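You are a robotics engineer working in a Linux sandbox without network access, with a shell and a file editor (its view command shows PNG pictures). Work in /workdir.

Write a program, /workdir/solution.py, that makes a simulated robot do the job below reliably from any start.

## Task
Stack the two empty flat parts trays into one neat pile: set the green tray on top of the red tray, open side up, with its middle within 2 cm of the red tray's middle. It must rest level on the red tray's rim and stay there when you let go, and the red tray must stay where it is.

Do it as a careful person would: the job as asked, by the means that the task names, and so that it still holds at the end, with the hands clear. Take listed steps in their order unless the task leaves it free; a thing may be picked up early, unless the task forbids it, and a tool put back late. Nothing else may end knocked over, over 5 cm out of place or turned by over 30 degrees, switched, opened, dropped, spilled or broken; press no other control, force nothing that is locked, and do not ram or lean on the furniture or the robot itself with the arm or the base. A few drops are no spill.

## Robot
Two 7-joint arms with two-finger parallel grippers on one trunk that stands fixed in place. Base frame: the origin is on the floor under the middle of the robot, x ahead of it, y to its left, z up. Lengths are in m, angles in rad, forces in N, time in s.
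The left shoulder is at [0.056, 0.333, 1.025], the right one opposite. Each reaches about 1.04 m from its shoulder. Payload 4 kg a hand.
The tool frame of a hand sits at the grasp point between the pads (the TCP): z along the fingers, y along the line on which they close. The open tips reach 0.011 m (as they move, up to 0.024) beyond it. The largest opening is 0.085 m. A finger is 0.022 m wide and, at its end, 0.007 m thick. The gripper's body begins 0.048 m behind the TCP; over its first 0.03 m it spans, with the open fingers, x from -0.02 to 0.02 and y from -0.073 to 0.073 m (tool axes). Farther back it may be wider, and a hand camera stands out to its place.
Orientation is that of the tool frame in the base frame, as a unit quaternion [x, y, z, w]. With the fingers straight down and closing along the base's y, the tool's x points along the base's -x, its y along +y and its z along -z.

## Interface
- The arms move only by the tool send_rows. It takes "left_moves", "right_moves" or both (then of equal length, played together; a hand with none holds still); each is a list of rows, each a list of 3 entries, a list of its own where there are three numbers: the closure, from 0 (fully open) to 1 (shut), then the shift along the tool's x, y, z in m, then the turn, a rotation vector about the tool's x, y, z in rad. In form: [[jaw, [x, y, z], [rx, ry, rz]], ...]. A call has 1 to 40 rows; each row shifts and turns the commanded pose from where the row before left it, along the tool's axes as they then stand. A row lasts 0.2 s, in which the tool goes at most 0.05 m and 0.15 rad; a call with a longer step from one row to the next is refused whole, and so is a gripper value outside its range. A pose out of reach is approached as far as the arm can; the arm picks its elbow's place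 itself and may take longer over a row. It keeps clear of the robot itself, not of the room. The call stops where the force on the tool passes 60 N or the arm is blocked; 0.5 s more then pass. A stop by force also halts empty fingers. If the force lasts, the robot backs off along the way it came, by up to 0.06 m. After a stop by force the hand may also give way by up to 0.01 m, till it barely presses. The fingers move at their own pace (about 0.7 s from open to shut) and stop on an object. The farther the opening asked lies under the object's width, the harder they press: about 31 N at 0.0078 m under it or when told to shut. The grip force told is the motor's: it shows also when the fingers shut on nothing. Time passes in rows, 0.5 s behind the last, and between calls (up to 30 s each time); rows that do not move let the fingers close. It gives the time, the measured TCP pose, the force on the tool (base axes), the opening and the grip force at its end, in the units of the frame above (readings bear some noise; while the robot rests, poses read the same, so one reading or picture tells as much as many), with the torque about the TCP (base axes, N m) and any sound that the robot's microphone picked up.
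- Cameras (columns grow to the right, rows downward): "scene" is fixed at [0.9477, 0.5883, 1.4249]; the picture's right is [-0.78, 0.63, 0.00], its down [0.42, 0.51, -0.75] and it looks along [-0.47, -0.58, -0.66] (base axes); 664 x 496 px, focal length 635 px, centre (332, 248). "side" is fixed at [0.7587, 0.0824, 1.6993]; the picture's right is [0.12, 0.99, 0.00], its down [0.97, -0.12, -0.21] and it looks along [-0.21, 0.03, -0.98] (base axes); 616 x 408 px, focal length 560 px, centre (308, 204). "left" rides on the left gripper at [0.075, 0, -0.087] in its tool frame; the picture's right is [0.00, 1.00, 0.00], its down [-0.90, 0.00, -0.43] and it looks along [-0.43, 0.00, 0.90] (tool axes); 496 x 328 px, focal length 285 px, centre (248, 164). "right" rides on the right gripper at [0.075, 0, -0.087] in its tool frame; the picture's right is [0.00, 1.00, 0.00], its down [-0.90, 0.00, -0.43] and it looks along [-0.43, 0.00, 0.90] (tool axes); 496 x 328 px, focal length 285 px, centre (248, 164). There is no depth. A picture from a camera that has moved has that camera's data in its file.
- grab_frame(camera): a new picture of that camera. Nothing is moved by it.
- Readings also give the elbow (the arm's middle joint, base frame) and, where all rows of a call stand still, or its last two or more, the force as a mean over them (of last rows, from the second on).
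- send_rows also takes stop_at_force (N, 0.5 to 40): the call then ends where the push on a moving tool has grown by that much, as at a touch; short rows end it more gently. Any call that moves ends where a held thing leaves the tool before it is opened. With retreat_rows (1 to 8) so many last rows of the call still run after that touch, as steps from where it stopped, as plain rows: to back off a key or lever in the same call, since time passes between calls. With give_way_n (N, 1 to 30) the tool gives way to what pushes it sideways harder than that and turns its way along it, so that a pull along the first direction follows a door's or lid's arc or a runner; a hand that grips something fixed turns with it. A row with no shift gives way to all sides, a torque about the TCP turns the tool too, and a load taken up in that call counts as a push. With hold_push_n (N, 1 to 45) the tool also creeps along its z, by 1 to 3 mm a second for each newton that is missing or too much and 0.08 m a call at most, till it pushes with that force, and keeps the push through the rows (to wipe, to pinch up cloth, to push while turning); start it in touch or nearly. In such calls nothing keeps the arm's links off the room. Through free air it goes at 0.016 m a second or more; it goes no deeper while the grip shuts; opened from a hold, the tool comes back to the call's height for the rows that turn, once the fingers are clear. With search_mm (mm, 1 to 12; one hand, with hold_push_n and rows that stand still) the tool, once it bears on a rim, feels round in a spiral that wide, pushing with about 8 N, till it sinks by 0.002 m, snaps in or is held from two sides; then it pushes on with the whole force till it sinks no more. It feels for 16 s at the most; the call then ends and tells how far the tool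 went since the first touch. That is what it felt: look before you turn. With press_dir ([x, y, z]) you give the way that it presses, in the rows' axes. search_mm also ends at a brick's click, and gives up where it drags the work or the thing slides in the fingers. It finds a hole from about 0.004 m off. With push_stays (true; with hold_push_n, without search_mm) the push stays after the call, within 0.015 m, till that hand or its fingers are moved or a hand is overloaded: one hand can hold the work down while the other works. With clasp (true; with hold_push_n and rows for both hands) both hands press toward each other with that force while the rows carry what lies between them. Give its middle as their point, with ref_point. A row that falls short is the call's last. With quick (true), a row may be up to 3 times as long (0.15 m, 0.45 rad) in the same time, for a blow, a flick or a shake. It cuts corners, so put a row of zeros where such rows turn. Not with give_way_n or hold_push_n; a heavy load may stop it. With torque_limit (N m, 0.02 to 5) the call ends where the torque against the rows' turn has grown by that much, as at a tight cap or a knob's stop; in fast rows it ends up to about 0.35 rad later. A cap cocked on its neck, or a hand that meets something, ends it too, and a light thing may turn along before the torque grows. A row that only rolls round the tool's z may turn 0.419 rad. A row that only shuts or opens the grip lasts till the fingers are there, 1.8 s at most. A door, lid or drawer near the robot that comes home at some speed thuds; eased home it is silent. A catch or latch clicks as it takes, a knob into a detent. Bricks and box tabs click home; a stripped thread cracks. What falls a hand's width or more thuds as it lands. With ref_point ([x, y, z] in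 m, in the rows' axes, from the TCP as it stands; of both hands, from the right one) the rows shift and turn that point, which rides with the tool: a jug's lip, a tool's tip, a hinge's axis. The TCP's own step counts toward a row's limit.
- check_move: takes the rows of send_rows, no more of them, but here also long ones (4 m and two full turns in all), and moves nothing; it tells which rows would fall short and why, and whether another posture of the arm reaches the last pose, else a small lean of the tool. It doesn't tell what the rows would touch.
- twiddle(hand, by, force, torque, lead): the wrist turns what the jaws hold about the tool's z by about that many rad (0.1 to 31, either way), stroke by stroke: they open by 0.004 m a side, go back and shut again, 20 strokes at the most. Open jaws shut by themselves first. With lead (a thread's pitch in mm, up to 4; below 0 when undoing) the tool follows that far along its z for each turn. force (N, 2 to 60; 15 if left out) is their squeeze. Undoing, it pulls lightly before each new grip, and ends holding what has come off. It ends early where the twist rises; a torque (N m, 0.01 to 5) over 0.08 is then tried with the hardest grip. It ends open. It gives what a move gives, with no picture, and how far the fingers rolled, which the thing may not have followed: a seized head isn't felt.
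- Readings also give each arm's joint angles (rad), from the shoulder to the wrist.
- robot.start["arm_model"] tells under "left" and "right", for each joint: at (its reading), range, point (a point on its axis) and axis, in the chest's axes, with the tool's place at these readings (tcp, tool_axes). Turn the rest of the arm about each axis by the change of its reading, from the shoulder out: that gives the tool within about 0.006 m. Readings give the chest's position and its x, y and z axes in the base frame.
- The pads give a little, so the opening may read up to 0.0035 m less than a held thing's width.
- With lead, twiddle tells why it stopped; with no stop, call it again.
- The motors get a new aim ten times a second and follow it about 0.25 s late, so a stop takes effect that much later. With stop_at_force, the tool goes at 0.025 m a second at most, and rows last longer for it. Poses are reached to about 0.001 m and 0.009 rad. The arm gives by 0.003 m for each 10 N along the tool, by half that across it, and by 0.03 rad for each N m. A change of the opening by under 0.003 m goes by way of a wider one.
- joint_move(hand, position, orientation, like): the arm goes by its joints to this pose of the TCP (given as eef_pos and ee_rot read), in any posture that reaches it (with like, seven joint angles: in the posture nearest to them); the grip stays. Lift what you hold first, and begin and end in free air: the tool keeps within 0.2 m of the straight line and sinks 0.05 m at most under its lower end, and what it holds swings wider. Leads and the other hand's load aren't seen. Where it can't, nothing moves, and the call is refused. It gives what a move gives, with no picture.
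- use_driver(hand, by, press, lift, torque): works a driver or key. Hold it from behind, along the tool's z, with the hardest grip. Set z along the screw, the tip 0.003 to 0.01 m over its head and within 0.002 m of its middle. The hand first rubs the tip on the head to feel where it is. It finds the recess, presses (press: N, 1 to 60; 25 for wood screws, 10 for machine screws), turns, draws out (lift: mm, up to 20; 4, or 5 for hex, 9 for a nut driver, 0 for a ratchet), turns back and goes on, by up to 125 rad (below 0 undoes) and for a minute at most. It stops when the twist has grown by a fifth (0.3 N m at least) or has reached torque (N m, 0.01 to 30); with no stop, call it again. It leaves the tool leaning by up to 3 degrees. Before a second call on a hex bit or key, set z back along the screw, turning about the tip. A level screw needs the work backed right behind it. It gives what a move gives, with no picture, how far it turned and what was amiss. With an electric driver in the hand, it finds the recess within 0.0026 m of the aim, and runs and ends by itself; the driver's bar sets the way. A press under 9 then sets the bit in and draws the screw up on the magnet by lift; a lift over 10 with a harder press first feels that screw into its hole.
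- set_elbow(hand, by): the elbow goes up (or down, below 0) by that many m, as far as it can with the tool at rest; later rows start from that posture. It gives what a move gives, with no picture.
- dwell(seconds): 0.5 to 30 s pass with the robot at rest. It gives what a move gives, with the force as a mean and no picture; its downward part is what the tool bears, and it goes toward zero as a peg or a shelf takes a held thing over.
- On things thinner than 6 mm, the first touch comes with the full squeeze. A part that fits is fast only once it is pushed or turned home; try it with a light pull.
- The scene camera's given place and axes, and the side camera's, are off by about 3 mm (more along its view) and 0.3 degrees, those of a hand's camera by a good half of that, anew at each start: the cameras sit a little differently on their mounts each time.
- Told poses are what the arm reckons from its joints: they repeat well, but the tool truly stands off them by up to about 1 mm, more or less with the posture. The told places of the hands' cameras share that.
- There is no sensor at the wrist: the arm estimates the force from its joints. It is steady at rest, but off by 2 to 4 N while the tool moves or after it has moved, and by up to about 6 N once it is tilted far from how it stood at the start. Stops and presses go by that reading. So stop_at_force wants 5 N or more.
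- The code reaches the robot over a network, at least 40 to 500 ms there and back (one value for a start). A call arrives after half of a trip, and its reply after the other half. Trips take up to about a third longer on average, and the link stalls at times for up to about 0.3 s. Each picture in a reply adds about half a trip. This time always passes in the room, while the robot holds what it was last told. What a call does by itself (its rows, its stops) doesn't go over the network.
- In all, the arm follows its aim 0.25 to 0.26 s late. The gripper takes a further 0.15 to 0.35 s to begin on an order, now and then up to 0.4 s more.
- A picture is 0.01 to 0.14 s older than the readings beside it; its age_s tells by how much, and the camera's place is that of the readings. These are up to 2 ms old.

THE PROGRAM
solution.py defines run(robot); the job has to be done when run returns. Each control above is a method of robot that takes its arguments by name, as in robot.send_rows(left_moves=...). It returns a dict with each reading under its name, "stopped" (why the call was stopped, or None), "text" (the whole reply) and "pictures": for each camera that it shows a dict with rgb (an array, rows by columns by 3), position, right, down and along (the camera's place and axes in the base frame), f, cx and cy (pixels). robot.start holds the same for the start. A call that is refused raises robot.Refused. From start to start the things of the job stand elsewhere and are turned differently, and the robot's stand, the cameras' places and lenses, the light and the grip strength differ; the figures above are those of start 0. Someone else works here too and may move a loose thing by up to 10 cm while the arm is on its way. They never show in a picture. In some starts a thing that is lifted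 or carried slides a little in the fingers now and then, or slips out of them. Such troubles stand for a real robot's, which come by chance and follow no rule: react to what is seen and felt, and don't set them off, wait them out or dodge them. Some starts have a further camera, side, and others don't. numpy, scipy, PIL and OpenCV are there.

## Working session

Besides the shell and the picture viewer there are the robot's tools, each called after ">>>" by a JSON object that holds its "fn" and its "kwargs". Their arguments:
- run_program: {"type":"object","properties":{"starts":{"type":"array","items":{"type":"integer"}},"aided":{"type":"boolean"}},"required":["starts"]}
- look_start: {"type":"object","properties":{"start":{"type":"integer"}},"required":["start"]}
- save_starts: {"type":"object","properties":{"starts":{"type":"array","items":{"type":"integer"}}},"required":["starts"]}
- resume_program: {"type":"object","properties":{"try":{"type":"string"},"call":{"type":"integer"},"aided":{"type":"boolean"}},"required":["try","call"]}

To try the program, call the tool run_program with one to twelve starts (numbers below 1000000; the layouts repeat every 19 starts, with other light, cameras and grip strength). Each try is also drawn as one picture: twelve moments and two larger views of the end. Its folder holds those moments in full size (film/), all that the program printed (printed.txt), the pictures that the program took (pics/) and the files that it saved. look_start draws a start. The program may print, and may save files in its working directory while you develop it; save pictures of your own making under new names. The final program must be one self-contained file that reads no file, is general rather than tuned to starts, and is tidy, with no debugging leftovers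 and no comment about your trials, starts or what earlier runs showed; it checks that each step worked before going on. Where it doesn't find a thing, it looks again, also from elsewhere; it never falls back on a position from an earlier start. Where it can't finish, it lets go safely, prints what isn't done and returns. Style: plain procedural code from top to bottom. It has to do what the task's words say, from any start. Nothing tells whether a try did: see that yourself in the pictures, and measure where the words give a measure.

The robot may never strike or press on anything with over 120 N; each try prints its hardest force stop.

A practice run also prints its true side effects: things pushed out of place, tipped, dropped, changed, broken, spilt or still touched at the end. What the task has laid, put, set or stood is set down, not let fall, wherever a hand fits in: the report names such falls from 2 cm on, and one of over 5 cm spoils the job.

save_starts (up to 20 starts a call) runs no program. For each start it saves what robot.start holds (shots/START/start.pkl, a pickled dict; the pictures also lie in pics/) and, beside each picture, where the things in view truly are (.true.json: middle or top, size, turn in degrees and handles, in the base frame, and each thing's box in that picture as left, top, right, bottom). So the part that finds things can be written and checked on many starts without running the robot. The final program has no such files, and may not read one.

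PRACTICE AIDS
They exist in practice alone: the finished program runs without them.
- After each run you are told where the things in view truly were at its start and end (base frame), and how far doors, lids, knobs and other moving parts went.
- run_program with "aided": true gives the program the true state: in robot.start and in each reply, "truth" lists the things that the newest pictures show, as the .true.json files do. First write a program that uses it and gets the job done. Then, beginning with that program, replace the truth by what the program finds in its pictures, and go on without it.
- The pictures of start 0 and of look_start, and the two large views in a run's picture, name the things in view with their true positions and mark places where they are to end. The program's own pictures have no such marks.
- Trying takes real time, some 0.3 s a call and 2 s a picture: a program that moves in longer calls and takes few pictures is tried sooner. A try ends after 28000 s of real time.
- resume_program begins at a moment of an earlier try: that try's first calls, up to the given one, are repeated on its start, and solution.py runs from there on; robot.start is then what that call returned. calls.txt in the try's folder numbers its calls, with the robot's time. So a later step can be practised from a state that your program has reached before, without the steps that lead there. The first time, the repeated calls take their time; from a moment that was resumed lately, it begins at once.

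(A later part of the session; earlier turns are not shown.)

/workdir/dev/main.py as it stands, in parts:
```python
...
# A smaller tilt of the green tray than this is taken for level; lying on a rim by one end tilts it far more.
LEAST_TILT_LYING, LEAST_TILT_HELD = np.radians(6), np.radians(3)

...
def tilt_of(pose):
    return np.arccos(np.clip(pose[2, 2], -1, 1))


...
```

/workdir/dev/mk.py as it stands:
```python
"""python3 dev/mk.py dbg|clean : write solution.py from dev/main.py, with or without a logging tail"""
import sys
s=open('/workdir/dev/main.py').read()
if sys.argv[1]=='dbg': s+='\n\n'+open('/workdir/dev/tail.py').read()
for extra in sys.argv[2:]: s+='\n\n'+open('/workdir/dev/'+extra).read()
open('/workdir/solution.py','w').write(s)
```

```bash
cd /workdir && sed -n 330,900p dev/main.py
```

```text
# ---------------------------------------------------------------- looking

def look(job, hands):
    """Let the arms settle, then take a view from these hands and from each fixed camera."""
    job["now"] = job["robot"].dwell(seconds=0.5)
    cameras = list(hands) + [name for name in job["robot"].start["pictures"] if name not in HANDS]
    return [make_view(name, job["robot"].grab_frame(camera=name)["pictures"][name], job["now"]) for name in cameras]


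def locate(job, views):
    """Update the poses of both trays; one that isn't where it was is searched for. Tells which ones are seen."""
    trays, spreads = dict(job["trays"]), {"green": FREE, "red": ON_BENCH}
    poses, support = fit(views, trays, spreads)
    for colour, lifts in (("green", (0, HEIGHT, CARRY)), ("red", (0,))):
        if not is_confirmed(support[colour]):
            others = {other: poses[other] for other in poses if other != colour and is_confirmed(support[other])}
            found = search(views, colour, job["bench"] + HEIGHT / 2 + np.array(lifts), spreads[colour], others)
            if found is not None:
                flipped = abs(wrap(yaw_of(found) - yaw_of(trays[colour]))) > np.pi / 2
                trays[colour] = found @ frame(turn=UP * np.pi * flipped)
                poses, support = fit(views, trays, spreads)
    lying = job["bench"] + HEIGHT / 2
    trays["red"] = at_height(poses["red"], np.clip(poses["red"][2, 3], lying - 0.003, lying + 0.003))
    if tilt_of(poses["green"]) < (LEAST_TILT_LYING if job["grip"] is None else LEAST_TILT_HELD):
        trays["green"] = at_height(poses["green"], poses["green"][2, 3])
        poses, support = fit(views, trays, dict(spreads, green=LEVEL))
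    job["trays"].update({colour: poses[colour] for colour in poses if is_confirmed(support[colour])})
    return support


def first_sight(job, views):
    """Find both trays and the bench's height with nothing known yet."""
    green = search(views, "green", BENCH_HEIGHTS, ANY_HEIGHT, {})
    if green is not None:
        red = search(views, "red", [green[2, 3]], ANY_HEIGHT, {"green": green})
        if red is not None:
            job["bench"] = (green[2, 3] + red[2, 3] - HEIGHT) / 2
            job["trays"] = {"green": green, "red": red}


def survey(job):
    """Find both trays and the free bench: from where the arms are, with them aside, then from above the bench."""
    lookouts = [None, "aside"] + [(hand, azimuth) for hand in HANDS for azimuth in (0.0, -0.45, 0.45)]
    for lookout in lookouts:
        if lookout == "aside":
            for hand in HANDS:
                swing_aside(job, hand)
        elif lookout:
            hand, azimuth = lookout
            pose = level_pose(0, 0, 0, azimuth) @ frame(turn=(0, -0.6, 0)) @ frame(turn=(np.pi, 0, 0))
            get_ready(job, hand, shifted(pose, SHOULDER[hand] + 0.7 * np.array([np.cos(azimuth), np.sin(azimuth), 0])))
        views = look(job, [job["hand"]] if job["hand"] else [])
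        if not job["trays"]:
            first_sight(job, views)
        if job["trays"]:
            support = locate(job, views)
            if is_confirmed(support["green"]) and not is_refuted(support["red"]):
                map_bench(job, views)
                return
    raise DeadEnd("the two trays could not both be found")


def is_stacked(job, tolerance):
    green, red = job["trays"]["green"], job["trays"]["red"]
    offset = green[:3, 3] - red[:3, 3]
    skew = abs(wrap(yaw_of(green) - yaw_of(red), np.pi)) - job["skew"]
    return (np.hypot(*offset[:2]) < tolerance and abs(offset[2] - HEIGHT) < 0.007
            and tilt_of(green) < LEAST_TILT_HELD and skew < 10 * tolerance)


# ---------------------------------------------------------------- planning

def make_pinches():
    """Tool poses, in tray axes, that pinch the middle of a wall, with the camera on the hand's upper side."""
    pinches, costs = [], []
    for out, along, depth, _ in map(tray_wall, range(4)):
        for ahead in (along, -along):
            for lean in np.radians(np.arange(0, 56, 5)):
                x, z = ahead * np.cos(lean) + UP * np.sin(lean), ahead * np.sin(lean) - UP * np.cos(lean)
                lowest_corner = (out * (depth - WALL / 2) + UP * (WALL + 0.004 - HEIGHT / 2)
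                                 - ahead * FINGER / 2 * np.cos(2 * lean))
                pinch = frame(lowest_corner + x * FINGER / 2 - z * TIP)
                pinch[:3, :3] = np.column_stack([x, np.cross(z, x), z])
                pinches.append(pinch)
                costs.append(1.2 * lean ** 2 + 10 * depth)
    return np.array(pinches), np.array(costs)


def hover_pose(tool):
    return shifted(tool, -HOVER * tool[..., :3, 2])


def beside(goal, pinch):
    """A tray pose short of the goal from which the hand's camera sees three sides of what lies at the goal."""
    shift = -0.045 * np.sign(np.sum(pinch[..., :3, 1] * pinch[..., :3, 3], -1))[..., None] * pinch[..., :3, 1]
    shift -= 0.03 * pinch[..., :3, 2] * [1, 1, 0]
    return goal @ level_pose(shift[..., 0], shift[..., 1], 0, 0)


def strain(hand, tool, reach):
    """How awkward tool poses are with the elbow up: a stretched arm, a straight or twisted wrist. Out of reach: inf."""
    wrist = tool[..., :3, 3] - WRIST * tool[..., :3, 2] - SHOULDER[hand]
    distance, azimuth = np.linalg.norm(wrist, axis=-1), np.arctan2(wrist[..., 1], wrist[..., 0])
    cosine = (FOREARM ** 2 + distance ** 2 - UPPER_ARM ** 2) / (2 * FOREARM * distance)
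    pitch = np.arcsin(wrist[..., 2] / distance) - np.arccos(np.clip(cosine, -1, 1))
    outward = tool[..., 0, 2] * np.cos(azimuth) + tool[..., 1, 2] * np.sin(azimuth)
    bend = outward * np.sin(pitch) - tool[..., 2, 2] * np.cos(pitch)
    twist = np.abs(wrap(yaw_of(tool) - azimuth))
    cost = 8 * np.maximum(distance - 0.69, 0) + 2 * np.maximum(0.4 - bend, 0) + 0.1 * twist
    return np.where((distance < reach) & (bend > 0.05) & (twist < 1.9), cost, np.inf)


def pick_costs(job, hand, tray, pinch):
    """The cost of pinching trays at these poses; inf where the hand would meet the red tray or the bench."""
    tool = tray @ pinch
    sections = ((0.022, 0.011, 0.026), (0.0, 0.011, 0.03), (-0.02, 0.02, 0.045), (-0.05, 0.02, 0.065))
    corners = [(x, y, z, 1) for z, thick, wide in sections for x in (-thick, thick) for y in (-wide, 0, wide)]
    x, y, z, _ = np.moveaxis(np.linalg.inv(job["trays"]["red"]) @ tool @ np.transpose(corners), -2, 0)
    in_red = (np.abs(x) < LENGTH / 2 + 0.006) & (np.abs(y) < WIDTH / 2 + 0.006) & (z < HEIGHT / 2)
    blocked = np.any(in_red | (z < -HEIGHT / 2 - 0.004), axis=-1)
    crowded = map_value(job["room"], tool[..., :3, 3] + TIP * tool[..., :3, 2]) < 0.035
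    awkward = np.maximum(strain(hand, tool, 0.72), strain(hand, hover_pose(tool), 0.72))
    return np.where(blocked, np.inf, awkward + 0.2 * crowded)


def carry_costs(job, hand, tray, goal, pinch, reach):
    """The cost of carrying trays to these goals; it grows where the way passes near the bench's edge."""
    z = job["bench"] + HEIGHT / 2 + CARRY
    stop = beside(at_height(goal, z), pinch)
    turn = wrap(yaw_of(goal) - yaw_of(tray))
    worst = strain(hand, shifted(goal, ABOVE * UP) @ pinch, reach)
    for part in (0, 0.25, 0.5, 0.75, 1):
        place = (1 - part) * tray[..., :3, 3] + part * stop[..., :3, 3]
        on_way = level_pose(place[..., 0], place[..., 1], z, yaw_of(tray) + part * turn)
        worst = np.maximum(worst, strain(hand, on_way @ pinch, reach))
    return worst + 0.1 * np.abs(turn) + 20 * np.maximum(0.07 - map_value(job["edge"], stop[..., :3, 3]), 0)


def stack_goals(job):
    """The poses for the green tray on the red one: either way round, and askew only if the job allows it."""
    red = job["trays"]["red"]
    turns = np.array([0, np.pi])[:, None] + np.unique([-job["skew"], job["skew"]])
    return level_pose(red[0, 3], red[1, 3], red[2, 3] + HEIGHT, yaw_of(red) + turns.ravel())


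def bench_goals(job):
    """Poses for the green tray on the roomiest parts of the bench near it."""
    green, red = job["trays"]["green"][:3, 3], job["trays"]["red"][:3, 3]
    spots = GRID[::4, ::4].reshape(-1, 3) + (job["bench"] + HEIGHT / 2) * UP
    spots = spots[(np.linalg.norm(spots - green, axis=1) < 0.3) & (np.linalg.norm(spots - red, axis=1) > 0.18)]
    room = map_value(job["room"], spots)
    spots = spots[room >= np.clip(0.9 * room.max(initial=0), 0.07, 0.095)]
    spots = spots[::1 + len(spots) // 40]
    return level_pose(spots[:, :1], spots[:, 1:2], spots[:, 2:], np.arange(12) * np.pi / 6).reshape(-1, 4, 4)


def plan(job):
    """Choose hand, pinch and goal, and tell whether the goal is the final one. Where no pinch suits both trays, the
    goal is a place for a change of grip; where the red tray can't be reached in line with its walls at all, the
    green one may go on askew. The last choice is kept unless another is clearly better."""
    pinches, pinch_costs = make_pinches()

    def costs(trays, goals):
        trays, goals = trays[..., None, :, :], goals[..., None, :, :]
        return np.stack([pinch_costs + pick_costs(job, hand, trays, pinches)
                         + carry_costs(job, hand, trays, goals, pinches, 0.72) for hand in HANDS], -2)

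    green, bias = job["trays"]["green"], np.zeros((len(HANDS), len(pinches)))
    if job["choice"]:
        bias[job["choice"]] = -0.2
    for choice in job["failed"]:
        bias[choice] = np.inf
    for skew in np.radians([0, 15, 30, 45]):
        job["skew"] = skew
        for final in (True, False):
            goals = stack_goals(job) if final else bench_goals(job)
            total = costs(green, goals) + bias
            if not final:
                onward = costs(goals[:, None], stack_goals(job)).min(axis=(1, 2, 3))
                total += (onward + 2 * np.linalg.norm(goals[:, :3, 3] - green[:3, 3], axis=1))[:, None, None]
            if np.isfinite(total).any():
                goal, hand, pinch = np.unravel_index(np.argmin(total), total.shape)
                job["choice"] = hand, pinch
                return HANDS[hand], pinches[pinch], goals[goal], final
    raise Setback("no pinch reaches both trays")


# ---------------------------------------------------------------- moving

def rows_between(start, goal, jaw, step, turn_step, pivot):
    """Rows from one tool pose to another in which the pivot, a pose in tool axes, goes straight and turns evenly."""
    first, last = start @ pivot, goal @ pivot
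    shift, turn = last[:3, 3] - first[:3, 3], turn_between(first, last)
    angle = np.linalg.norm(turn)
    count = int(max((np.linalg.norm(shift) + angle * np.linalg.norm(pivot[:3, 3])) / step, angle / turn_step)) + 1
    poses = [shifted(first @ frame(turn=part * turn), part * shift) @ np.linalg.inv(pivot)
             for part in np.linspace(0, 1, count + 1)]
    return [[jaw, (np.linalg.inv(a) @ b)[:3, 3].tolist(), turn_between(a, b).tolist()] for a, b in zip(poses, poses[1:])]


def travel(job, hand, goal, jaw, step=0.035, pivot=np.eye(4), **guard):
    """Send the tool toward a pose. Gives the reason if the robot stopped on the way."""
    rows = rows_between(tool_pose(job["now"], hand), goal, jaw, step, 0.11, pivot)
    for first in range(0, len(rows), 40):
        job["now"] = job["robot"].send_rows(**{hand + "_moves": rows[first:first + 40]}, **guard)
        if job["now"]["stopped"]:
            break
    return job["now"]["stopped"]


def go(job, hand, goal, jaw, step=0.035, pivot=np.eye(4)):
    """Bring the tool to a pose, and check that it got there and still holds what it held."""
    for _ in range(3):
        stopped = travel(job, hand, goal, jaw, step, pivot)
        if jaw == SHUT:
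            check_hold(job, hand)
        if stopped:
            raise Setback(stopped)
        if is_near(tool_pose(job["now"], hand), goal, 0.004, 0.025):
            return
    raise OutOfReach(f"the {hand} hand did not get to its pose")


def set_jaws(job, hand, jaw):
    job["now"] = job["robot"].send_rows(**{hand + "_moves": [[jaw, [0, 0, 0], [0, 0, 0]]]})


def is_holding(job, hand):
    return 0.001 < job["now"][hand + "_width"] < 0.006 and job["now"][hand + "_finger_force"] > 5


def check_hold(job, hand):
    if not is_holding(job, hand):
        raise Setback("the green tray is not between the fingers")


def ready_pose(hand, tool):
    """The tool's orientation, high over the bench and drawn back toward the shoulder."""
    wrist = (tool[:3, 3] - WRIST * tool[:3, 2] - SHOULDER[hand]) * [1, 1, 0]
    pose = shifted(tool, -wrist * max(0.0, 1 - 0.53 / np.linalg.norm(wrist)))
    pose[2, 3] = max(1.02, tool[2, 3])
    return pose


def swing_aside(job, hand):
    """Turn an idle arm outward about its shoulder."""
    tool, outward = tool_pose(job["now"], hand), np.sign(SHOULDER[hand][1])
    x, y, _ = tool[:3, 3] - SHOULDER[hand]
    swing = 0.55 - outward * np.arctan2(y, x)
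    if swing > 0.1:
        axis = frame(SHOULDER[hand])
        goal = axis @ frame(turn=UP * outward * swing) @ np.linalg.inv(axis) @ tool
        stopped = travel(job, hand, goal, OPEN, 0.045, np.linalg.inv(tool) @ axis)
        if stopped:
            raise Setback(stopped)


def get_ready(job, hand, tool):
    """Clear the other arm away and bring this one, elbow up, to the ready pose for this tool pose."""
    swing_aside(job, HANDS[hand == "left"])
    job["hand"], pose = hand, ready_pose(hand, tool)
    x, y, _ = apply(pose, -WRIST * UP) - SHOULDER[hand]
    shoulder_turn = np.arctan2(y, x) * job["robot"].start["arm_model"][hand]["axis"][0][2]
    job["now"] = job["robot"].joint_move(hand=hand, position=pose[:3, 3].tolist(),
                                         orientation=Rotation.from_matrix(pose[:3, :3]).as_quat().tolist(),
                                         like=[float(shoulder_turn), 0.55, 0.0, 1.3, 0.0, 0.9, 0.0])
    if job["now"]["stopped"]:
        raise Setback(job["now"]["stopped"])


def can_follow(job, hand, poses):
    """Ask the robot whether the tool can pass through these poses from where it is."""
    poses = [tool_pose(job["now"], hand)] + poses
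    rows = [row for a, b in zip(poses, poses[1:]) for row in rows_between(a, b, OPEN, 0.2, 0.6, np.eye(4))]
    return hand + " hand would fall short" not in job["robot"].check_move(**{hand + "_moves": rows})


# ---------------------------------------------------------------- the steps of the job

def see_green(job, hand):
    """Look at the green tray while it lies free. The first such close view also gives the bench's true height."""
    views = look(job, [hand])
    support = locate(job, views)
    if not is_confirmed(support["green"]):
        raise Setback("the green tray is not in sight")
    if not job["gauged"]:
        job["bench"], job["gauged"] = job["trays"]["green"][2, 3] - HEIGHT / 2, True
        job["trays"]["red"] = at_height(job["trays"]["red"], job["trays"]["green"][2, 3])
        support = locate(job, views)
    if is_refuted(support["red"]):
        raise Setback("the red tray is not where it was")
    return views


def approach(job):
    """Hover over the green tray for a close view, till the plan made from that view is the one in hand."""
    hand, pinch, _, _ = plan(job)
    get_ready(job, hand, job["trays"]["green"] @ pinch)
    for _ in range(4):
        hover = hover_pose(job["trays"]["green"] @ pinch)
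        go(job, hand, hover, OPEN)
        map_bench(job, see_green(job, hand))
        new_hand, pinch, goal, final = plan(job)
        if new_hand != hand or not is_near(hover, hover_pose(job["trays"]["green"] @ pinch), 0.2, 0.7):
            raise Setback("the close view calls for another pinch")
        if is_near(hover, hover_pose(job["trays"]["green"] @ pinch), 0.04, 0.2):
            return hand, pinch, goal, final
    raise Setback("the green tray does not stay in its place")


def pick_up(job, hand, pinch, goal):
    """Pinch the green tray's wall and lift the tray, level, to the carrying height."""
    z = job["bench"] + HEIGHT / 2 + CARRY
    green = job["trays"]["green"]
    way = [green, at_height(green, z), beside(at_height(goal, z), pinch), goal]
    if not can_follow(job, hand, [pose @ pinch for pose in way]):
        raise OutOfReach("the arm can't make the planned move")
    go(job, hand, green @ frame(ABOVE * UP) @ pinch, AJAR)
    see_green(job, hand)
    if not is_in_place(job["trays"]["green"], green, 0.008):
        raise Setback("the green tray is not where it was")
    green = job["trays"]["green"]
    touched = travel(job, hand, green @ pinch, AJAR, 0.005, stop_at_force=8)
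    if not is_near(tool_pose(job["now"], hand), green @ pinch, 0.007, 0.05):
        raise Setback("the fingers did not get down beside the wall")
    if touched:
        go(job, hand, shifted(tool_pose(job["now"], hand), 0.003 * UP), AJAR)
    set_jaws(job, hand, SHUT)
    check_hold(job, hand)
    job["grip"] = np.linalg.inv(green) @ tool_pose(job["now"], hand)
    move_tray(job, hand, at_height(green, z), 0.01)


def move_tray(job, hand, pose, step):
    go(job, hand, pose @ job["grip"], SHUT, step, np.linalg.inv(job["grip"]))


def see_held(job, hand):
    """Measure how the green tray sits in the fingers, and where the red one is."""
    views = look(job, [hand])
    check_hold(job, hand)
    tool = tool_pose(job["now"], hand)
    job["trays"]["green"] = tool @ np.linalg.inv(job["grip"])
    support = locate(job, views)
    if not is_confirmed(support["green"]):
        raise Setback("the green tray is not seen in the fingers")
    job["grip"] = np.linalg.inv(job["trays"]["green"]) @ tool
    if is_refuted(support["red"]):
        raise Setback("the red tray is not where it was")


def lower_to_touch(job, hand, depth):
    """Lower the held tray by up to this depth, till it bears on something. Tells whether it does."""
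    goal = shifted(tool_pose(job["now"], hand), -depth * UP)
    return bool(travel(job, hand, goal, SHUT, 0.002, stop_at_force=5.5))


def release(job, hand):
    """Open the fingers, raise them clear of the wall and draw back to where the hand's camera sees the tray."""
    set_jaws(job, hand, AJAR)
    tool = tool_pose(job["now"], hand)
    job["grip"] = None
    travel(job, hand, shifted(tool, ABOVE * UP), AJAR, 0.01)
    travel(job, hand, hover_pose(tool), OPEN)


def best_goal(job, hand, goals):
    """The goal that is easiest to reach with the present grip, or None."""
    green = tool_pose(job["now"], hand) @ np.linalg.inv(job["grip"])
    costs = carry_costs(job, hand, green, goals, job["grip"], 0.73)
    costs += 2 * np.linalg.norm(goals[:, :3, 3] - green[:3, 3], axis=1)
    return goals[np.argmin(costs)] if np.isfinite(costs).any() else None


def put_on_bench(job, hand, goal):
    move_tray(job, hand, shifted(goal, CARRY * UP), 0.02)
    see_held(job, hand)
    if np.linalg.norm(job["trays"]["red"][:3, 3] - goal[:3, 3]) < 0.16:
        raise Setback("the red tray is in the way")
    move_tray(job, hand, shifted(goal, GAP * UP), 0.008)
    lower_to_touch(job, hand, GAP + 0.012)
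    check_hold(job, hand)
    if (tool_pose(job["now"], hand) @ np.linalg.inv(job["grip"]))[2, 3] > goal[2, 3] + 0.008:
        raise Setback("the green tray did not get down to the bench")


def put_on_red(job, hand):
    """Bring the green tray beside the red one, then over it, then down; a failed check repeats from the first."""
    for tolerance in (0.004, 0.005, 0.006, 0.007, 0.008):
        red, goal = job["trays"]["red"], best_goal(job, hand, stack_goals(job))
        if goal is None:
            raise Setback("the red tray is out of reach with this grip")
        high = goal[2, 3] - HEIGHT + CARRY
        move_tray(job, hand, at_height(job["trays"]["green"], high), 0.01)
        move_tray(job, hand, beside(at_height(goal, high), job["grip"]), 0.02)
        see_held(job, hand)
        if not is_in_place(job["trays"]["red"], red, 0.02):
            continue
        red = job["trays"]["red"]
        goal = min(stack_goals(job), key=lambda pose: np.linalg.norm(turn_between(pose, goal)))
        move_tray(job, hand, shifted(goal, GAP * UP), 0.012)
        see_held(job, hand)
        if not is_in_place(job["trays"]["red"], red, tolerance):
            continue
        move_tray(job, hand, shifted(goal, GAP / 2 * UP), 0.004)
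        lower_to_touch(job, hand, GAP / 2 + 0.010)
        see_held(job, hand)
        if is_in_place(job["trays"]["red"], red, tolerance) and is_in_place(job["trays"]["green"], goal, tolerance):
            return
    raise Setback("the green tray could not be lined up with the red one")


def withdraw(job):
    """Set down what the working hand still holds, on the free bench if it can, and bring the hand clear."""
    hand = job["hand"]
    if hand is None:
        return
    if job["grip"] is not None and is_holding(job, hand):
        try:
            job["trays"]["green"] = tool_pose(job["now"], hand) @ np.linalg.inv(job["grip"])
            goal = best_goal(job, hand, bench_goals(job))
            if goal is not None:
                move_tray(job, hand, at_height(job["trays"]["green"], goal[2, 3] + CARRY), 0.01)
                move_tray(job, hand, shifted(goal, CARRY * UP), 0.02)
        except Setback as setback:
            print("Setting the tray down where it is:", setback)
        if is_holding(job, hand):
            lower_to_touch(job, hand, CARRY + 0.015)
    if job["now"][hand + "_width"] < 0.06:
        release(job, hand)
    travel(job, hand, ready_pose(hand, tool_pose(job["now"], hand)), OPEN)


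def work(job, tolerance):
    """One round: look, plan, and move the green tray once. Tells whether the pile is seen to stand."""
    survey(job)
    hand, pinch, goal, final = approach(job)
    if is_stacked(job, tolerance):
        return True
    pick_up(job, hand, pinch, goal)
    see_held(job, hand)
    if final:
        put_on_red(job, hand)
    else:
        put_on_bench(job, hand, goal)
    release(job, hand)
    job["failed"], job["choice"] = [], None
    see_green(job, hand)
    return is_stacked(job, tolerance)


def run(robot):
    job = {"robot": robot, "now": robot.start, "trays": {}, "looks": [], "gauged": False,
           "hand": None, "grip": None, "skew": 0.0, "choice": None, "failed": []}
    reason = "every attempt was set back"
    for attempt in range(ROUNDS):
        done = False
        try:
            done = work(job, min(0.007 + 0.001 * attempt, 0.015))
        except (Setback, robot.Refused) as setback:
            print("Starting over:", setback)
            if job["choice"] and isinstance(setback, (OutOfReach, robot.Refused)):
                job["failed"].append(job["choice"])
        except DeadEnd as dead_end:
            reason = dead_end
            break
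        withdraw(job)
        if done:
            print("Done: the green tray rests level on the red tray's rim.")
            return
    print(f"Not done: the green tray is not seen stacked on the red tray, as {reason}.")
```

```bash
cd /workdir && python3 - <<'E'
s=open('dev/main.py').read()
s=s.replace("LEAST_TILT_LYING, LEAST_TILT_HELD = np.radians(6), np.radians(3)","LEAST_TILT_LYING, LEAST_TILT_HELD = np.radians(6), np.radians(4)")
s=s.replace("and tilt_of(green) < LEAST_TILT_HELD and skew","and tilt_of(green) < LEAST_TILT_LYING and skew")
open('dev/main.py','w').write(s)
E
python3 dev/mk.py clean && python3 -m pyflakes solution.py 2>&1 | head; awk 'length>120{print FILENAME": "FNR": "length}' solution.py; cmp solution.py dev/main.py && echo same; python3 -c "import solution" && ls
```

```text
python3.13: No module named pyflakes
solution.py: 527: 121
same
dev
pics
runs
shots
solution.py
start0
```

>>> {"fn": "run_program", "kwargs": {"starts": [209,210,211,212,213,214,215,216,217,218]}}

```text
start 209: the program ran to its end; ended at 58 s after 59 calls; force stops 0; side effects: none; picture: runs/011_start209/film.png
truly, at the start (base frame, m): pass tray middle [0.731, -0.015, 0.811], turned -65.0 degrees; reject tray middle [0.722, 0.297, 0.811], turned 4.0 degrees; micro plug middle [0.878, 0.256, 0.802], turned -93.0 degrees; arm card middle [0.897, 0.384, 0.804], turned 177.0 degrees; zip bag middle [0.908, 0.268, 0.803], its own corners [[0.862, 0.3, 0.804], [0.858, 0.242, 0.805], [0.952, 0.236, 0.802], [0.956, 0.294, 0.805]], 100% lying open; charging lead middle [0.907, 0.27, 0.801]; duster middle [0.72, -0.439, 0.804], its own corners [[0.626, -0.364, 0.801], [0.636, -0.534, 0.801], [0.816, -0.52, 0.801], [0.803, -0.357, 0.801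]], 95% lying open; USB plug middle [0.918, 0.274, 0.803], turned -124.0 degrees
truly, at the end (base frame, m): pass tray middle [0.723, 0.296, 0.833], turned 4.0 degrees; reject tray middle [0.722, 0.297, 0.811], turned 4.0 degrees; micro plug middle [0.878, 0.256, 0.802], turned -93.0 degrees; zip bag middle [0.908, 0.268, 0.803], its own corners [[0.862, 0.3, 0.804], [0.858, 0.242, 0.805], [0.952, 0.236, 0.802], [0.956, 0.294, 0.805]], 100% lying open; charging lead middle [0.907, 0.27, 0.801]; USB plug middle [0.918, 0.274, 0.803], turned -124.0 degrees; duster middle [0.72, -0.439, 0.804], its own corners [[0.626, -0.364, 0.801], [0.636, -0.534, 0.801], [0.816, -0.52, 0.801], [0.803, -0.357, 0.801]], 95% lying open; arm card middle [0.897, 0.384, 0.804], turned 177.0 degrees; arm card middle [0.932, 0.125, 0.801], turned -88.0 degrees; white clockwise motor pod middle [0.978, 0.252, 0.816], turned -63.0 degrees; propeller middle [0.986, 0.273, 0.821], turned to 0.0 degrees (shut 0.0, open 360.0); guide cover middle [0.96, 0.39, 0.803], turned to -0.0 degrees (shut 0.0, open 178.0); build guide middle [0.96, 0.39, 0.802], turned -86.0 degrees; black anticlockwise motor pod middle [0.989, 0.316, 0.821], turned 87.0 degrees; parts list middle [0.965, 0.389, 0.8], its own corners [[0.887, 0.437, 0.8], [0.894, 0.33, 0.8], [1.044, 0.34, 0.8], [1.036, 0.448, 0.8]], 100% lying open; propeller middle [1.001, 0.334, 0.806], turned to 1.3 degrees (shut 0.0, open 360.0)
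truly, parts that move: throttle dial turns from 0 (shut) to 120 (open) degrees: 0 at the start, 0 to 0 on the way, 0 at the end; propeller turns from 0 (shut) to 360 (open) degrees: 0 at the start, 0 to 0 on the way, 0 at the end; top drawer unit drawer slides from 0 (shut) to 355 (open) mm: 0 at the start, 0 to 0 on the way, 0 at the end; guide cover turns from 0 (shut) to 178 (open) degrees: -0 at the start, -0 to -0 on the way, -0 at the end; propeller turns from 0 (shut) to 360 (open) degrees: 0 at the start, 0 to 0 on the way, 0 at the end; propeller turns from 0 (shut) to 360 (open) degrees: 1.3 at the start, 1.3 to 1.3 on the way, 1.3 at the end
Done: the green tray rests level on the red tray's rim.

start 210: the program ran to its end; ended at 89 s after 87 calls; force stops 0; side effects: none; picture: runs/011_start210/film.png
truly, at the start (base frame, m): pass tray middle [0.915, -0.094, 0.811], turned -65.0 degrees; reject tray middle [0.809, 0.157, 0.811], turned -158.0 degrees
truly, at the end (base frame, m): pass tray middle [0.809, 0.157, 0.833], turned 22.0 degrees; reject tray middle [0.809, 0.157, 0.811], turned -158.0 degrees; duster middle [0.82, -0.489, 0.804], its own corners [[0.726, -0.414, 0.801], [0.736, -0.584, 0.801], [0.916, -0.57, 0.801], [0.903, -0.407, 0.801]], 95% lying open; zip bag middle [1.008, 0.218, 0.803], its own corners [[0.962, 0.25, 0.804], [0.958, 0.192, 0.805], [1.052, 0.186, 0.802], [1.056, 0.244, 0.805]], 100% lying open; charging lead middle [1.007, 0.22, 0.801]; USB plug middle [1.018, 0.224, 0.803], turned -124.0 degrees; arm card middle [1.032, 0.075, 0.801], turned -88.0 degrees; arm card middle [0.997, 0.334, 0.804], turned 177.0 degrees
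truly, parts that move: throttle dial turns from 0 (shut) to 120 (open) degrees: 0 at the start, 0 to 0 on the way, 0 at the end; thrust stand switch turns from 0 (shut) to 24 (open) degrees: 0 at the start, 0 to 0 on the way, 0 at the end; propeller turns from 0 (shut) to 360 (open) degrees: 1.3 at the start, 1.3 to 1.3 on the way, 1.3 at the end; top drawer unit drawer slides from 0 (shut) to 355 (open) mm: 0 at the start, 0 to 0 on the way, 0 at the end; guide cover turns from 0 (shut) to 178 (open) degrees: -0 at the start, -0 to -0 on the way, -0 at the end
Done: the green tray rests level on the red tray's rim.

start 211: the program ran to its end; ended at 88 s after 76 calls; force stops 0; side effects: none; picture: runs/011_start211/film.png
truly, at the start (base frame, m): pass tray middle [0.87, -0.212, 0.811], turned -65.0 degrees; reject tray middle [0.838, -0.002, 0.811], turned -124.0 degrees
truly, at the end (base frame, m): pass tray middle [0.839, -0.002, 0.833], turned -124.0 degrees; reject tray middle [0.838, -0.002, 0.811], turned -124.0 degrees; arm card middle [0.982, 0.025, 0.801], turned -88.0 degrees; throttle dial middle [1.05, -0.17, 0.852], turned to 0.0 degrees (shut 0.0, open 120.0); zip bag middle [0.958, 0.168, 0.803], its own corners [[0.912, 0.2, 0.804], [0.908, 0.142, 0.805], [1.002, 0.136, 0.802], [1.006, 0.194, 0.805]], 100% lying open; charging lead middle [0.957, 0.17, 0.801]; flight cell middle [0.968, -0.296, 0.804], turned -7.0 degrees; USB plug middle [0.968, 0.174, 0.803], turned -124.0 degrees
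truly, parts that move: throttle dial turns from 0 (shut) to 120 (open) degrees: 0 at the start, 0 to 0 on the way, 0 at the end; charger mode slider slides from 0 (shut) to 32 (open) mm: 0 at the start, 0 to 0 on the way, 0 at the end; charger start key slides from 0 (shut) to 2 (open) mm: -0 at the start, -0 to -0 on the way, -0 at the end; top drawer unit drawer slides from 0 (shut) to 355 (open) mm: 0 at the start, 0 to 0 on the way, 0 at the end; propeller turns from 0 (shut) to 360 (open) degrees: 0 at the start, 0 to 0 on the way, 0 at the end; guide cover turns from 0 (shut) to 178 (open) degrees: -0 at the start, -0 to -0 on the way, -0 at the end
Starting over: the green tray is not between the fingers
Done: the green tray rests level on the red tray's rim.

start 212: the program ran to its end; ended at 155 s after 145 calls; force stops 0; side effects: none; picture: runs/011_start212/film.png
truly, at the start (base frame, m): pass tray middle [0.66, -0.033, 0.811], turned -65.0 degrees; reject tray middle [0.771, 0.267, 0.811], turned 97.0 degrees
truly, at the end (base frame, m): pass tray middle [0.772, 0.266, 0.833], turned -83.0 degrees; reject tray middle [0.771, 0.267, 0.811], turned 97.0 degrees; micro plug middle [0.878, 0.256, 0.802], turned -93.0 degrees; arm card middle [0.897, 0.384, 0.804], turned 177.0 degrees; zip bag middle [0.908, 0.268, 0.803], its own corners [[0.862, 0.3, 0.804], [0.858, 0.242, 0.805], [0.952, 0.236, 0.802], [0.956, 0.294, 0.805]], 100% lying open; charging lead middle [0.907, 0.27, 0.801]; USB plug middle [0.918, 0.274, 0.803], turned -124.0 degrees; duster middle [0.72, -0.439, 0.804], its own corners [[0.626, -0.364, 0.801], [0.636, -0.534, 0.801], [0.816, -0.52, 0.801], [0.803, -0.357, 0.801]], 95% lying open; guide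 cover middle [0.96, 0.39, 0.803], turned to -0.0 degrees (shut 0.0, open 178.0); white clockwise motor pod middle [0.978, 0.252, 0.816], turned -63.0 degrees; propeller middle [0.986, 0.273, 0.821], turned to 0.0 degrees (shut 0.0, open 360.0); arm card middle [0.932, 0.125, 0.801], turned -88.0 degrees
truly, parts that move: throttle dial turns from 0 (shut) to 120 (open) degrees: 0 at the start, 0 to 0 on the way, 0 at the end; propeller turns from 0 (shut) to 360 (open) degrees: 0 at the start, 0 to 0 on the way, 0 at the end; charger mode slider slides from 0 (shut) to 32 (open) mm: 0 at the start, 0 to 0 on the way, 0 at the end; top drawer unit drawer slides from 0 (shut) to 355 (open) mm: 0 at the start, 0 to 0 on the way, 0 at the end; guide cover turns from 0 (shut) to 178 (open) degrees: -0 at the start, -0 to -0 on the way, -0 at the end
Starting over: the green tray is not seen in the fingers
Done: the green tray rests level on the red tray's rim.

start 213: the program ran to its end; ended at 69 s after 48 calls; force stops 0; side effects: none; picture: runs/011_start213/film.png
truly, at the start (base frame, m): pass tray middle [0.742, -0.099, 0.811], turned -65.0 degrees; reject tray middle [0.9, 0.097, 0.811], turned -74.0 degrees
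truly, at the end (base frame, m): pass tray middle [0.898, 0.096, 0.833], turned -74.0 degrees; reject tray middle [0.9, 0.097, 0.811], turned -74.0 degrees; micro plug middle [0.928, 0.206, 0.802], turned -93.0 degrees; zip bag middle [0.958, 0.218, 0.803], its own corners [[0.912, 0.25, 0.804], [0.908, 0.192, 0.805], [1.002, 0.186, 0.802], [1.006, 0.244, 0.805]], 100% lying open; charging lead middle [0.957, 0.22, 0.801]; USB plug middle [0.968, 0.224, 0.803], turned -124.0 degrees; arm card middle [0.982, 0.076, 0.801], turned -88.0 degrees; arm card middle [0.947, 0.334, 0.804], turned 177.0 degrees; white clockwise motor pod middle [1.028, 0.202, 0.816], turned -63.0 degrees; propeller middle [1.036, 0.223, 0.821], turned to 0.0 degrees (shut 0.0, open 360.0); black anticlockwise motor pod middle [1.039, 0.266, 0.821], turned 87.0 degrees; guide cover middle [1.01, 0.341, 0.803], turned to -0.0 degrees (shut 0.0, open 178.0); build guide middle [1.01, 0.341, 0.802], turned -86.0 degrees; parts list middle [1.015, 0.339, 0.8], its own corners [[0.937, 0.388, 0.8], [0.944, 0.28, 0.8], [1.094, 0.291, 0.8], [1.086, 0.398, 0.8]], 100% lying open; drone canopy middle [1.068, 0.161, 0.809], turned -90.0 degrees; propeller middle [1.051, 0.284, 0.806], turned to 1.3 degrees (shut 0.0, open 360.0)
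truly, parts that move: throttle dial turns from 0 (shut) to 120 (open) degrees: 0 at the start, 0 to 0 on the way, 0 at the end; charger mode slider slides from 0 (shut) to 32 (open) mm: 0 at the start, 0 to 0 on the way, 0 at the end; propeller turns from 0 (shut) to 360 (open) degrees: 0 at the start, 0 to 0 on the way, 0 at the end; top drawer unit drawer slides from 0 (shut) to 355 (open) mm: 0 at the start, 0 to 0 on the way, 0 at the end; propeller turns from 0 (shut) to 360 (open) degrees: 0 at the start, 0 to 0 on the way, 0 at the end; propeller turns from 0 (shut) to 360 (open) degrees: 0 at the start, 0 to 0 on the way, 0 at the end; propeller turns from 0 (shut) to 360 (open) degrees: 1.3 at the start, 1.3 to 1.3 on the way, 1.3 at the end; guide cover turns from 0 (shut) to 178 (open) degrees: -0 at the start, -0 to -0 on the way, -0 at the end
Done: the green tray rests level on the red tray's rim.

start 214: the program ran to its end; ended at 135 s after 116 calls; force stops 0; side effects: none; picture: runs/011_start214/film.png
truly, at the start (base frame, m): pass tray middle [0.872, -0.108, 0.811], turned -65.0 degrees; reject tray middle [0.739, 0.284, 0.811], turned -101.0 degrees
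truly, at the end (base frame, m): pass tray middle [0.739, 0.284, 0.833], turned 79.0 degrees; reject tray middle [0.739, 0.284, 0.811], turned -101.0 degrees; duster middle [0.82, -0.439, 0.804], its own corners [[0.726, -0.364, 0.801], [0.736, -0.534, 0.801], [0.916, -0.52, 0.801], [0.903, -0.357, 0.801]], 95% lying open
truly, parts that move: throttle dial turns from 0 (shut) to 120 (open) degrees: 0 at the start, 0 to 0 on the way, 0 at the end; thrust stand switch turns from 0 (shut) to 24 (open) degrees: 0 at the start, 0 to 0 on the way, 0 at the end; top drawer unit drawer slides from 0 (shut) to 355 (open) mm: 0 at the start, 0 to 0 on the way, 0 at the end; propeller turns from 0 (shut) to 360 (open) degrees: 0 at the start, 0 to 0 on the way, 0 at the end; propeller turns from 0 (shut) to 360 (open) degrees: 0 at the start, 0 to 0 on the way, 0 at the end; guide cover turns from 0 (shut) to 178 (open) degrees: -0 at the start, -0 to -0 on the way, -0 at the end; propeller turns from 0 (shut) to 360 (open) degrees: 1.3 at the start, 1.3 to 1.3 on the way, 1.3 at the end
Starting over: the green tray is not between the fingers
Done: the green tray rests level on the red tray's rim.

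start 215: the program ran to its end; ended at 56 s after 48 calls; force stops 0; side effects: none; picture: runs/011_start215/film.png
truly, at the start (base frame, m): pass tray middle [0.87, 0.002, 0.811], turned -65.0 degrees; reject tray middle [0.732, -0.022, 0.811], turned -1.0 degrees; duster middle [0.77, -0.439, 0.804], its own corners [[0.676, -0.364, 0.801], [0.686, -0.534, 0.801], [0.866, -0.52, 0.801], [0.853, -0.357, 0.801]], 95% lying open
truly, at the end (base frame, m): pass tray middle [0.732, -0.023, 0.833], turned -1.0 degrees; reject tray middle [0.732, -0.022, 0.811], turned -1.0 degrees; duster middle [0.77, -0.439, 0.804], its own corners [[0.676, -0.364, 0.801], [0.686, -0.534, 0.801], [0.866, -0.52, 0.801], [0.853, -0.357, 0.801]], 95% lying open; flight cell middle [0.968, -0.196, 0.804], turned -7.0 degrees
truly, parts that move: throttle dial turns from 0 (shut) to 120 (open) degrees: 0 at the start, 0 to 0 on the way, 0 at the end; thrust stand switch turns from 0 (shut) to 24 (open) degrees: 0 at the start, 0 to 0 on the way, 0 at the end; propeller turns from 0 (shut) to 360 (open) degrees: 0 at the start, 0 to 0 on the way, 0 at the end; top drawer unit drawer slides from 0 (shut) to 355 (open) mm: 0 at the start, 0 to 0 on the way, 0 at the end
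Done: the green tray rests level on the red tray's rim.

start 216: the program ran to its end; ended at 98 s after 99 calls; force stops 0; side effects: none; picture: runs/011_start216/film.png
truly, at the start (base frame, m): pass tray middle [0.768, -0.126, 0.811], turned -65.0 degrees; reject tray middle [0.717, 0.252, 0.811], turned 138.0 degrees; duster middle [0.72, -0.439, 0.804], its own corners [[0.626, -0.364, 0.801], [0.636, -0.534, 0.801], [0.816, -0.52, 0.801], [0.803, -0.357, 0.801]], 95% lying open
truly, at the end (base frame, m): pass tray middle [0.717, 0.252, 0.833], turned -41.0 degrees; reject tray middle [0.717, 0.252, 0.811], turned 138.0 degrees; micro plug middle [0.878, 0.256, 0.802], turned -93.0 degrees; zip bag middle [0.908, 0.268, 0.803], its own corners [[0.862, 0.3, 0.804], [0.858, 0.242, 0.805], [0.952, 0.236, 0.802], [0.956, 0.294, 0.805]], 100% lying open; charging lead middle [0.907, 0.27, 0.801]; USB plug middle [0.918, 0.274, 0.803], turned -124.0 degrees; arm card middle [0.897, 0.384, 0.804], turned 177.0 degrees; arm card middle [0.932, 0.125, 0.801], turned -88.0 degrees; white clockwise motor pod middle [0.978, 0.252, 0.816], turned -63.0 degrees; duster middle [0.72, -0.439, 0.804], its own corners [[0.626, -0.364, 0.801], [0.636, -0.534, 0.801], [0.816, -0.52, 0.801], [0.803, -0.357, 0.801]], 95% lying open; guide cover middle [0.96, 0.39, 0.803], turned to -0.0 degrees (shut 0.0, open 178.0); build guide middle [0.96, 0.39, 0.802], turned -86.0 degrees; black anticlockwise motor pod middle [0.989, 0.316, 0.821], turned 87.0 degrees; parts list middle [0.965, 0.389, 0.8], its own corners [[0.887, 0.437, 0.8], [0.894, 0.33, 0.8], [1.044, 0.34, 0.8], [1.036, 0.448, 0.8]], 100% lying open; arm card middle [0.991, 0.381,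 0.806], turned 180.0 degrees; arm card middle [0.997, 0.391, 0.804], turned -180.0 degrees
truly, parts that move: throttle dial turns from 0 (shut) to 120 (open) degrees: 0 at the start, 0 to 0 on the way, 0 at the end; charger mode slider slides from 0 (shut) to 32 (open) mm: 0 at the start, 0 to 0 on the way, 0 at the end; charger start key slides from 0 (shut) to 2 (open) mm: -0 at the start, -0 to -0 on the way, -0 at the end; thrust stand switch turns from 0 (shut) to 24 (open) degrees: 0 at the start, 0 to 0 on the way, 0 at the end; top drawer unit drawer slides from 0 (shut) to 355 (open) mm: 0 at the start, 0 to 0 on the way, 0 at the end; guide cover turns from 0 (shut) to 178 (open) degrees: -0 at the start, -0 to -0 on the way, -0 at the end
Starting over: the green tray is not between the fingers
Starting over: the green tray is not between the fingers
Done: the green tray rests level on the red tray's rim.

start 217: the program ran to its end; ended at 49 s after 47 calls; force stops 0; side effects: none; picture: runs/011_start217/film.png
truly, at the start (base frame, m): pass tray middle [0.798, -0.156, 0.811], turned -65.0 degrees; reject tray middle [0.733, 0.264, 0.811], turned -41.0 degrees
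truly, at the end (base frame, m): pass tray middle [0.732, 0.264, 0.833], turned -41.0 degrees; reject tray middle [0.733, 0.264, 0.811], turned -41.0 degrees; micro plug middle [0.928, 0.256, 0.802], turned -93.0 degrees; zip bag middle [0.958, 0.268, 0.803], its own corners [[0.912, 0.3, 0.804], [0.908, 0.242, 0.805], [1.002, 0.236, 0.802], [1.006, 0.294, 0.805]], 100% lying open; charging lead middle [0.957, 0.27, 0.801]; arm card middle [0.947, 0.384, 0.804], turned 177.0 degrees; USB plug middle [0.968, 0.274, 0.803], turned -124.0 degrees; arm card middle [0.982, 0.125, 0.801], turned -88.0 degrees; white clockwise motor pod middle [1.028, 0.252, 0.816], turned -63.0 degrees; guide cover middle [1.01, 0.39, 0.803], turned to -0.0 degrees (shut 0.0, open 178.0); build guide middle [1.01, 0.39, 0.802], turned -86.0 degrees; black anticlockwise motor pod middle [1.039, 0.316, 0.821], turned 87.0 degrees
truly, parts that move: throttle dial turns from 0 (shut) to 120 (open) degrees: 0 at the start, 0 to 0 on the way, 0 at the end; charger mode slider slides from 0 (shut) to 32 (open) mm: 0 at the start, 0 to 0 on the way, 0 at the end; charger start key slides from 0 (shut) to 2 (open) mm: -0 at the start, -0 to -0 on the way, -0 at the end; thrust stand switch turns from 0 (shut) to 24 (open) degrees: 0 at the start, 0 to 0 on the way, 0 at the end; top drawer unit drawer slides from 0 (shut) to 355 (open) mm: 0 at the start, 0 to 0 on the way, 0 at the end; guide cover turns from 0 (shut) to 178 (open) degrees: -0 at the start, -0 to -0 on the way, -0 at the end; propeller turns from 0 (shut) to 360 (open) degrees: 1.3 at the start, 1.3 to 1.3 on the way, 1.3 at the end; propeller turns from 0 (shut) to 360 (open) degrees: 1.3 at the start, 1.3 to 1.3 on the way, 1.3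 at the end
Done: the green tray rests level on the red tray's rim.

start 218: the program ran to its end; ended at 56 s after 48 calls; force stops 0; side effects: none; picture: runs/011_start218/film.png
truly, at the start (base frame, m): pass tray middle [0.691, -0.325, 0.811], turned -65.0 degrees; reject tray middle [0.676, -0.127, 0.811], turned 152.0 degrees; duster middle [0.72, -0.539, 0.804], its own corners [[0.626, -0.464, 0.801], [0.637, -0.633, 0.801], [0.816, -0.62, 0.801], [0.803, -0.457, 0.801]], 95% lying open
truly, at the end (base frame, m): pass tray middle [0.676, -0.127, 0.833], turned -28.0 degrees; reject tray middle [0.676, -0.127, 0.811], turned 152.0 degrees; flight cell middle [0.918, -0.296, 0.804], turned -7.0 degrees; flight cell middle [0.91, -0.352, 0.804], turned 6.0 degrees; duster middle [0.72, -0.539, 0.804], its own corners [[0.626, -0.464, 0.801], [0.637, -0.633, 0.801], [0.816, -0.62, 0.801], [0.803, -0.457, 0.801]], 95% lying open
truly, parts that move: charger mode slider slides from 0 (shut) to 32 (open) mm: 0 at the start, 0 to 0 on the way, 0 at the end; charger start key slides from 0 (shut) to 2 (open) mm: -0 at the start, -0 to -0 on the way, -0 at the end; throttle dial turns from 0 (shut) to 120 (open) degrees: 0 at the start, 0 to 0 on the way, 0 at the end; top drawer unit drawer slides from 0 (shut) to 355 (open) mm: 0 at the start, 0 to 0 on the way, 0 at the end; second drawer unit drawer slides from 0 (shut) to 355 (open) mm: 0 at the start, 0 to 0 on the way, 0 at the end; thrust stand switch turns from 0 (shut) to 24 (open) degrees: 0 at the start, 0 to 0 on the way, 0 at the end
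Done: the green tray rests level on the red tray's rim.
```

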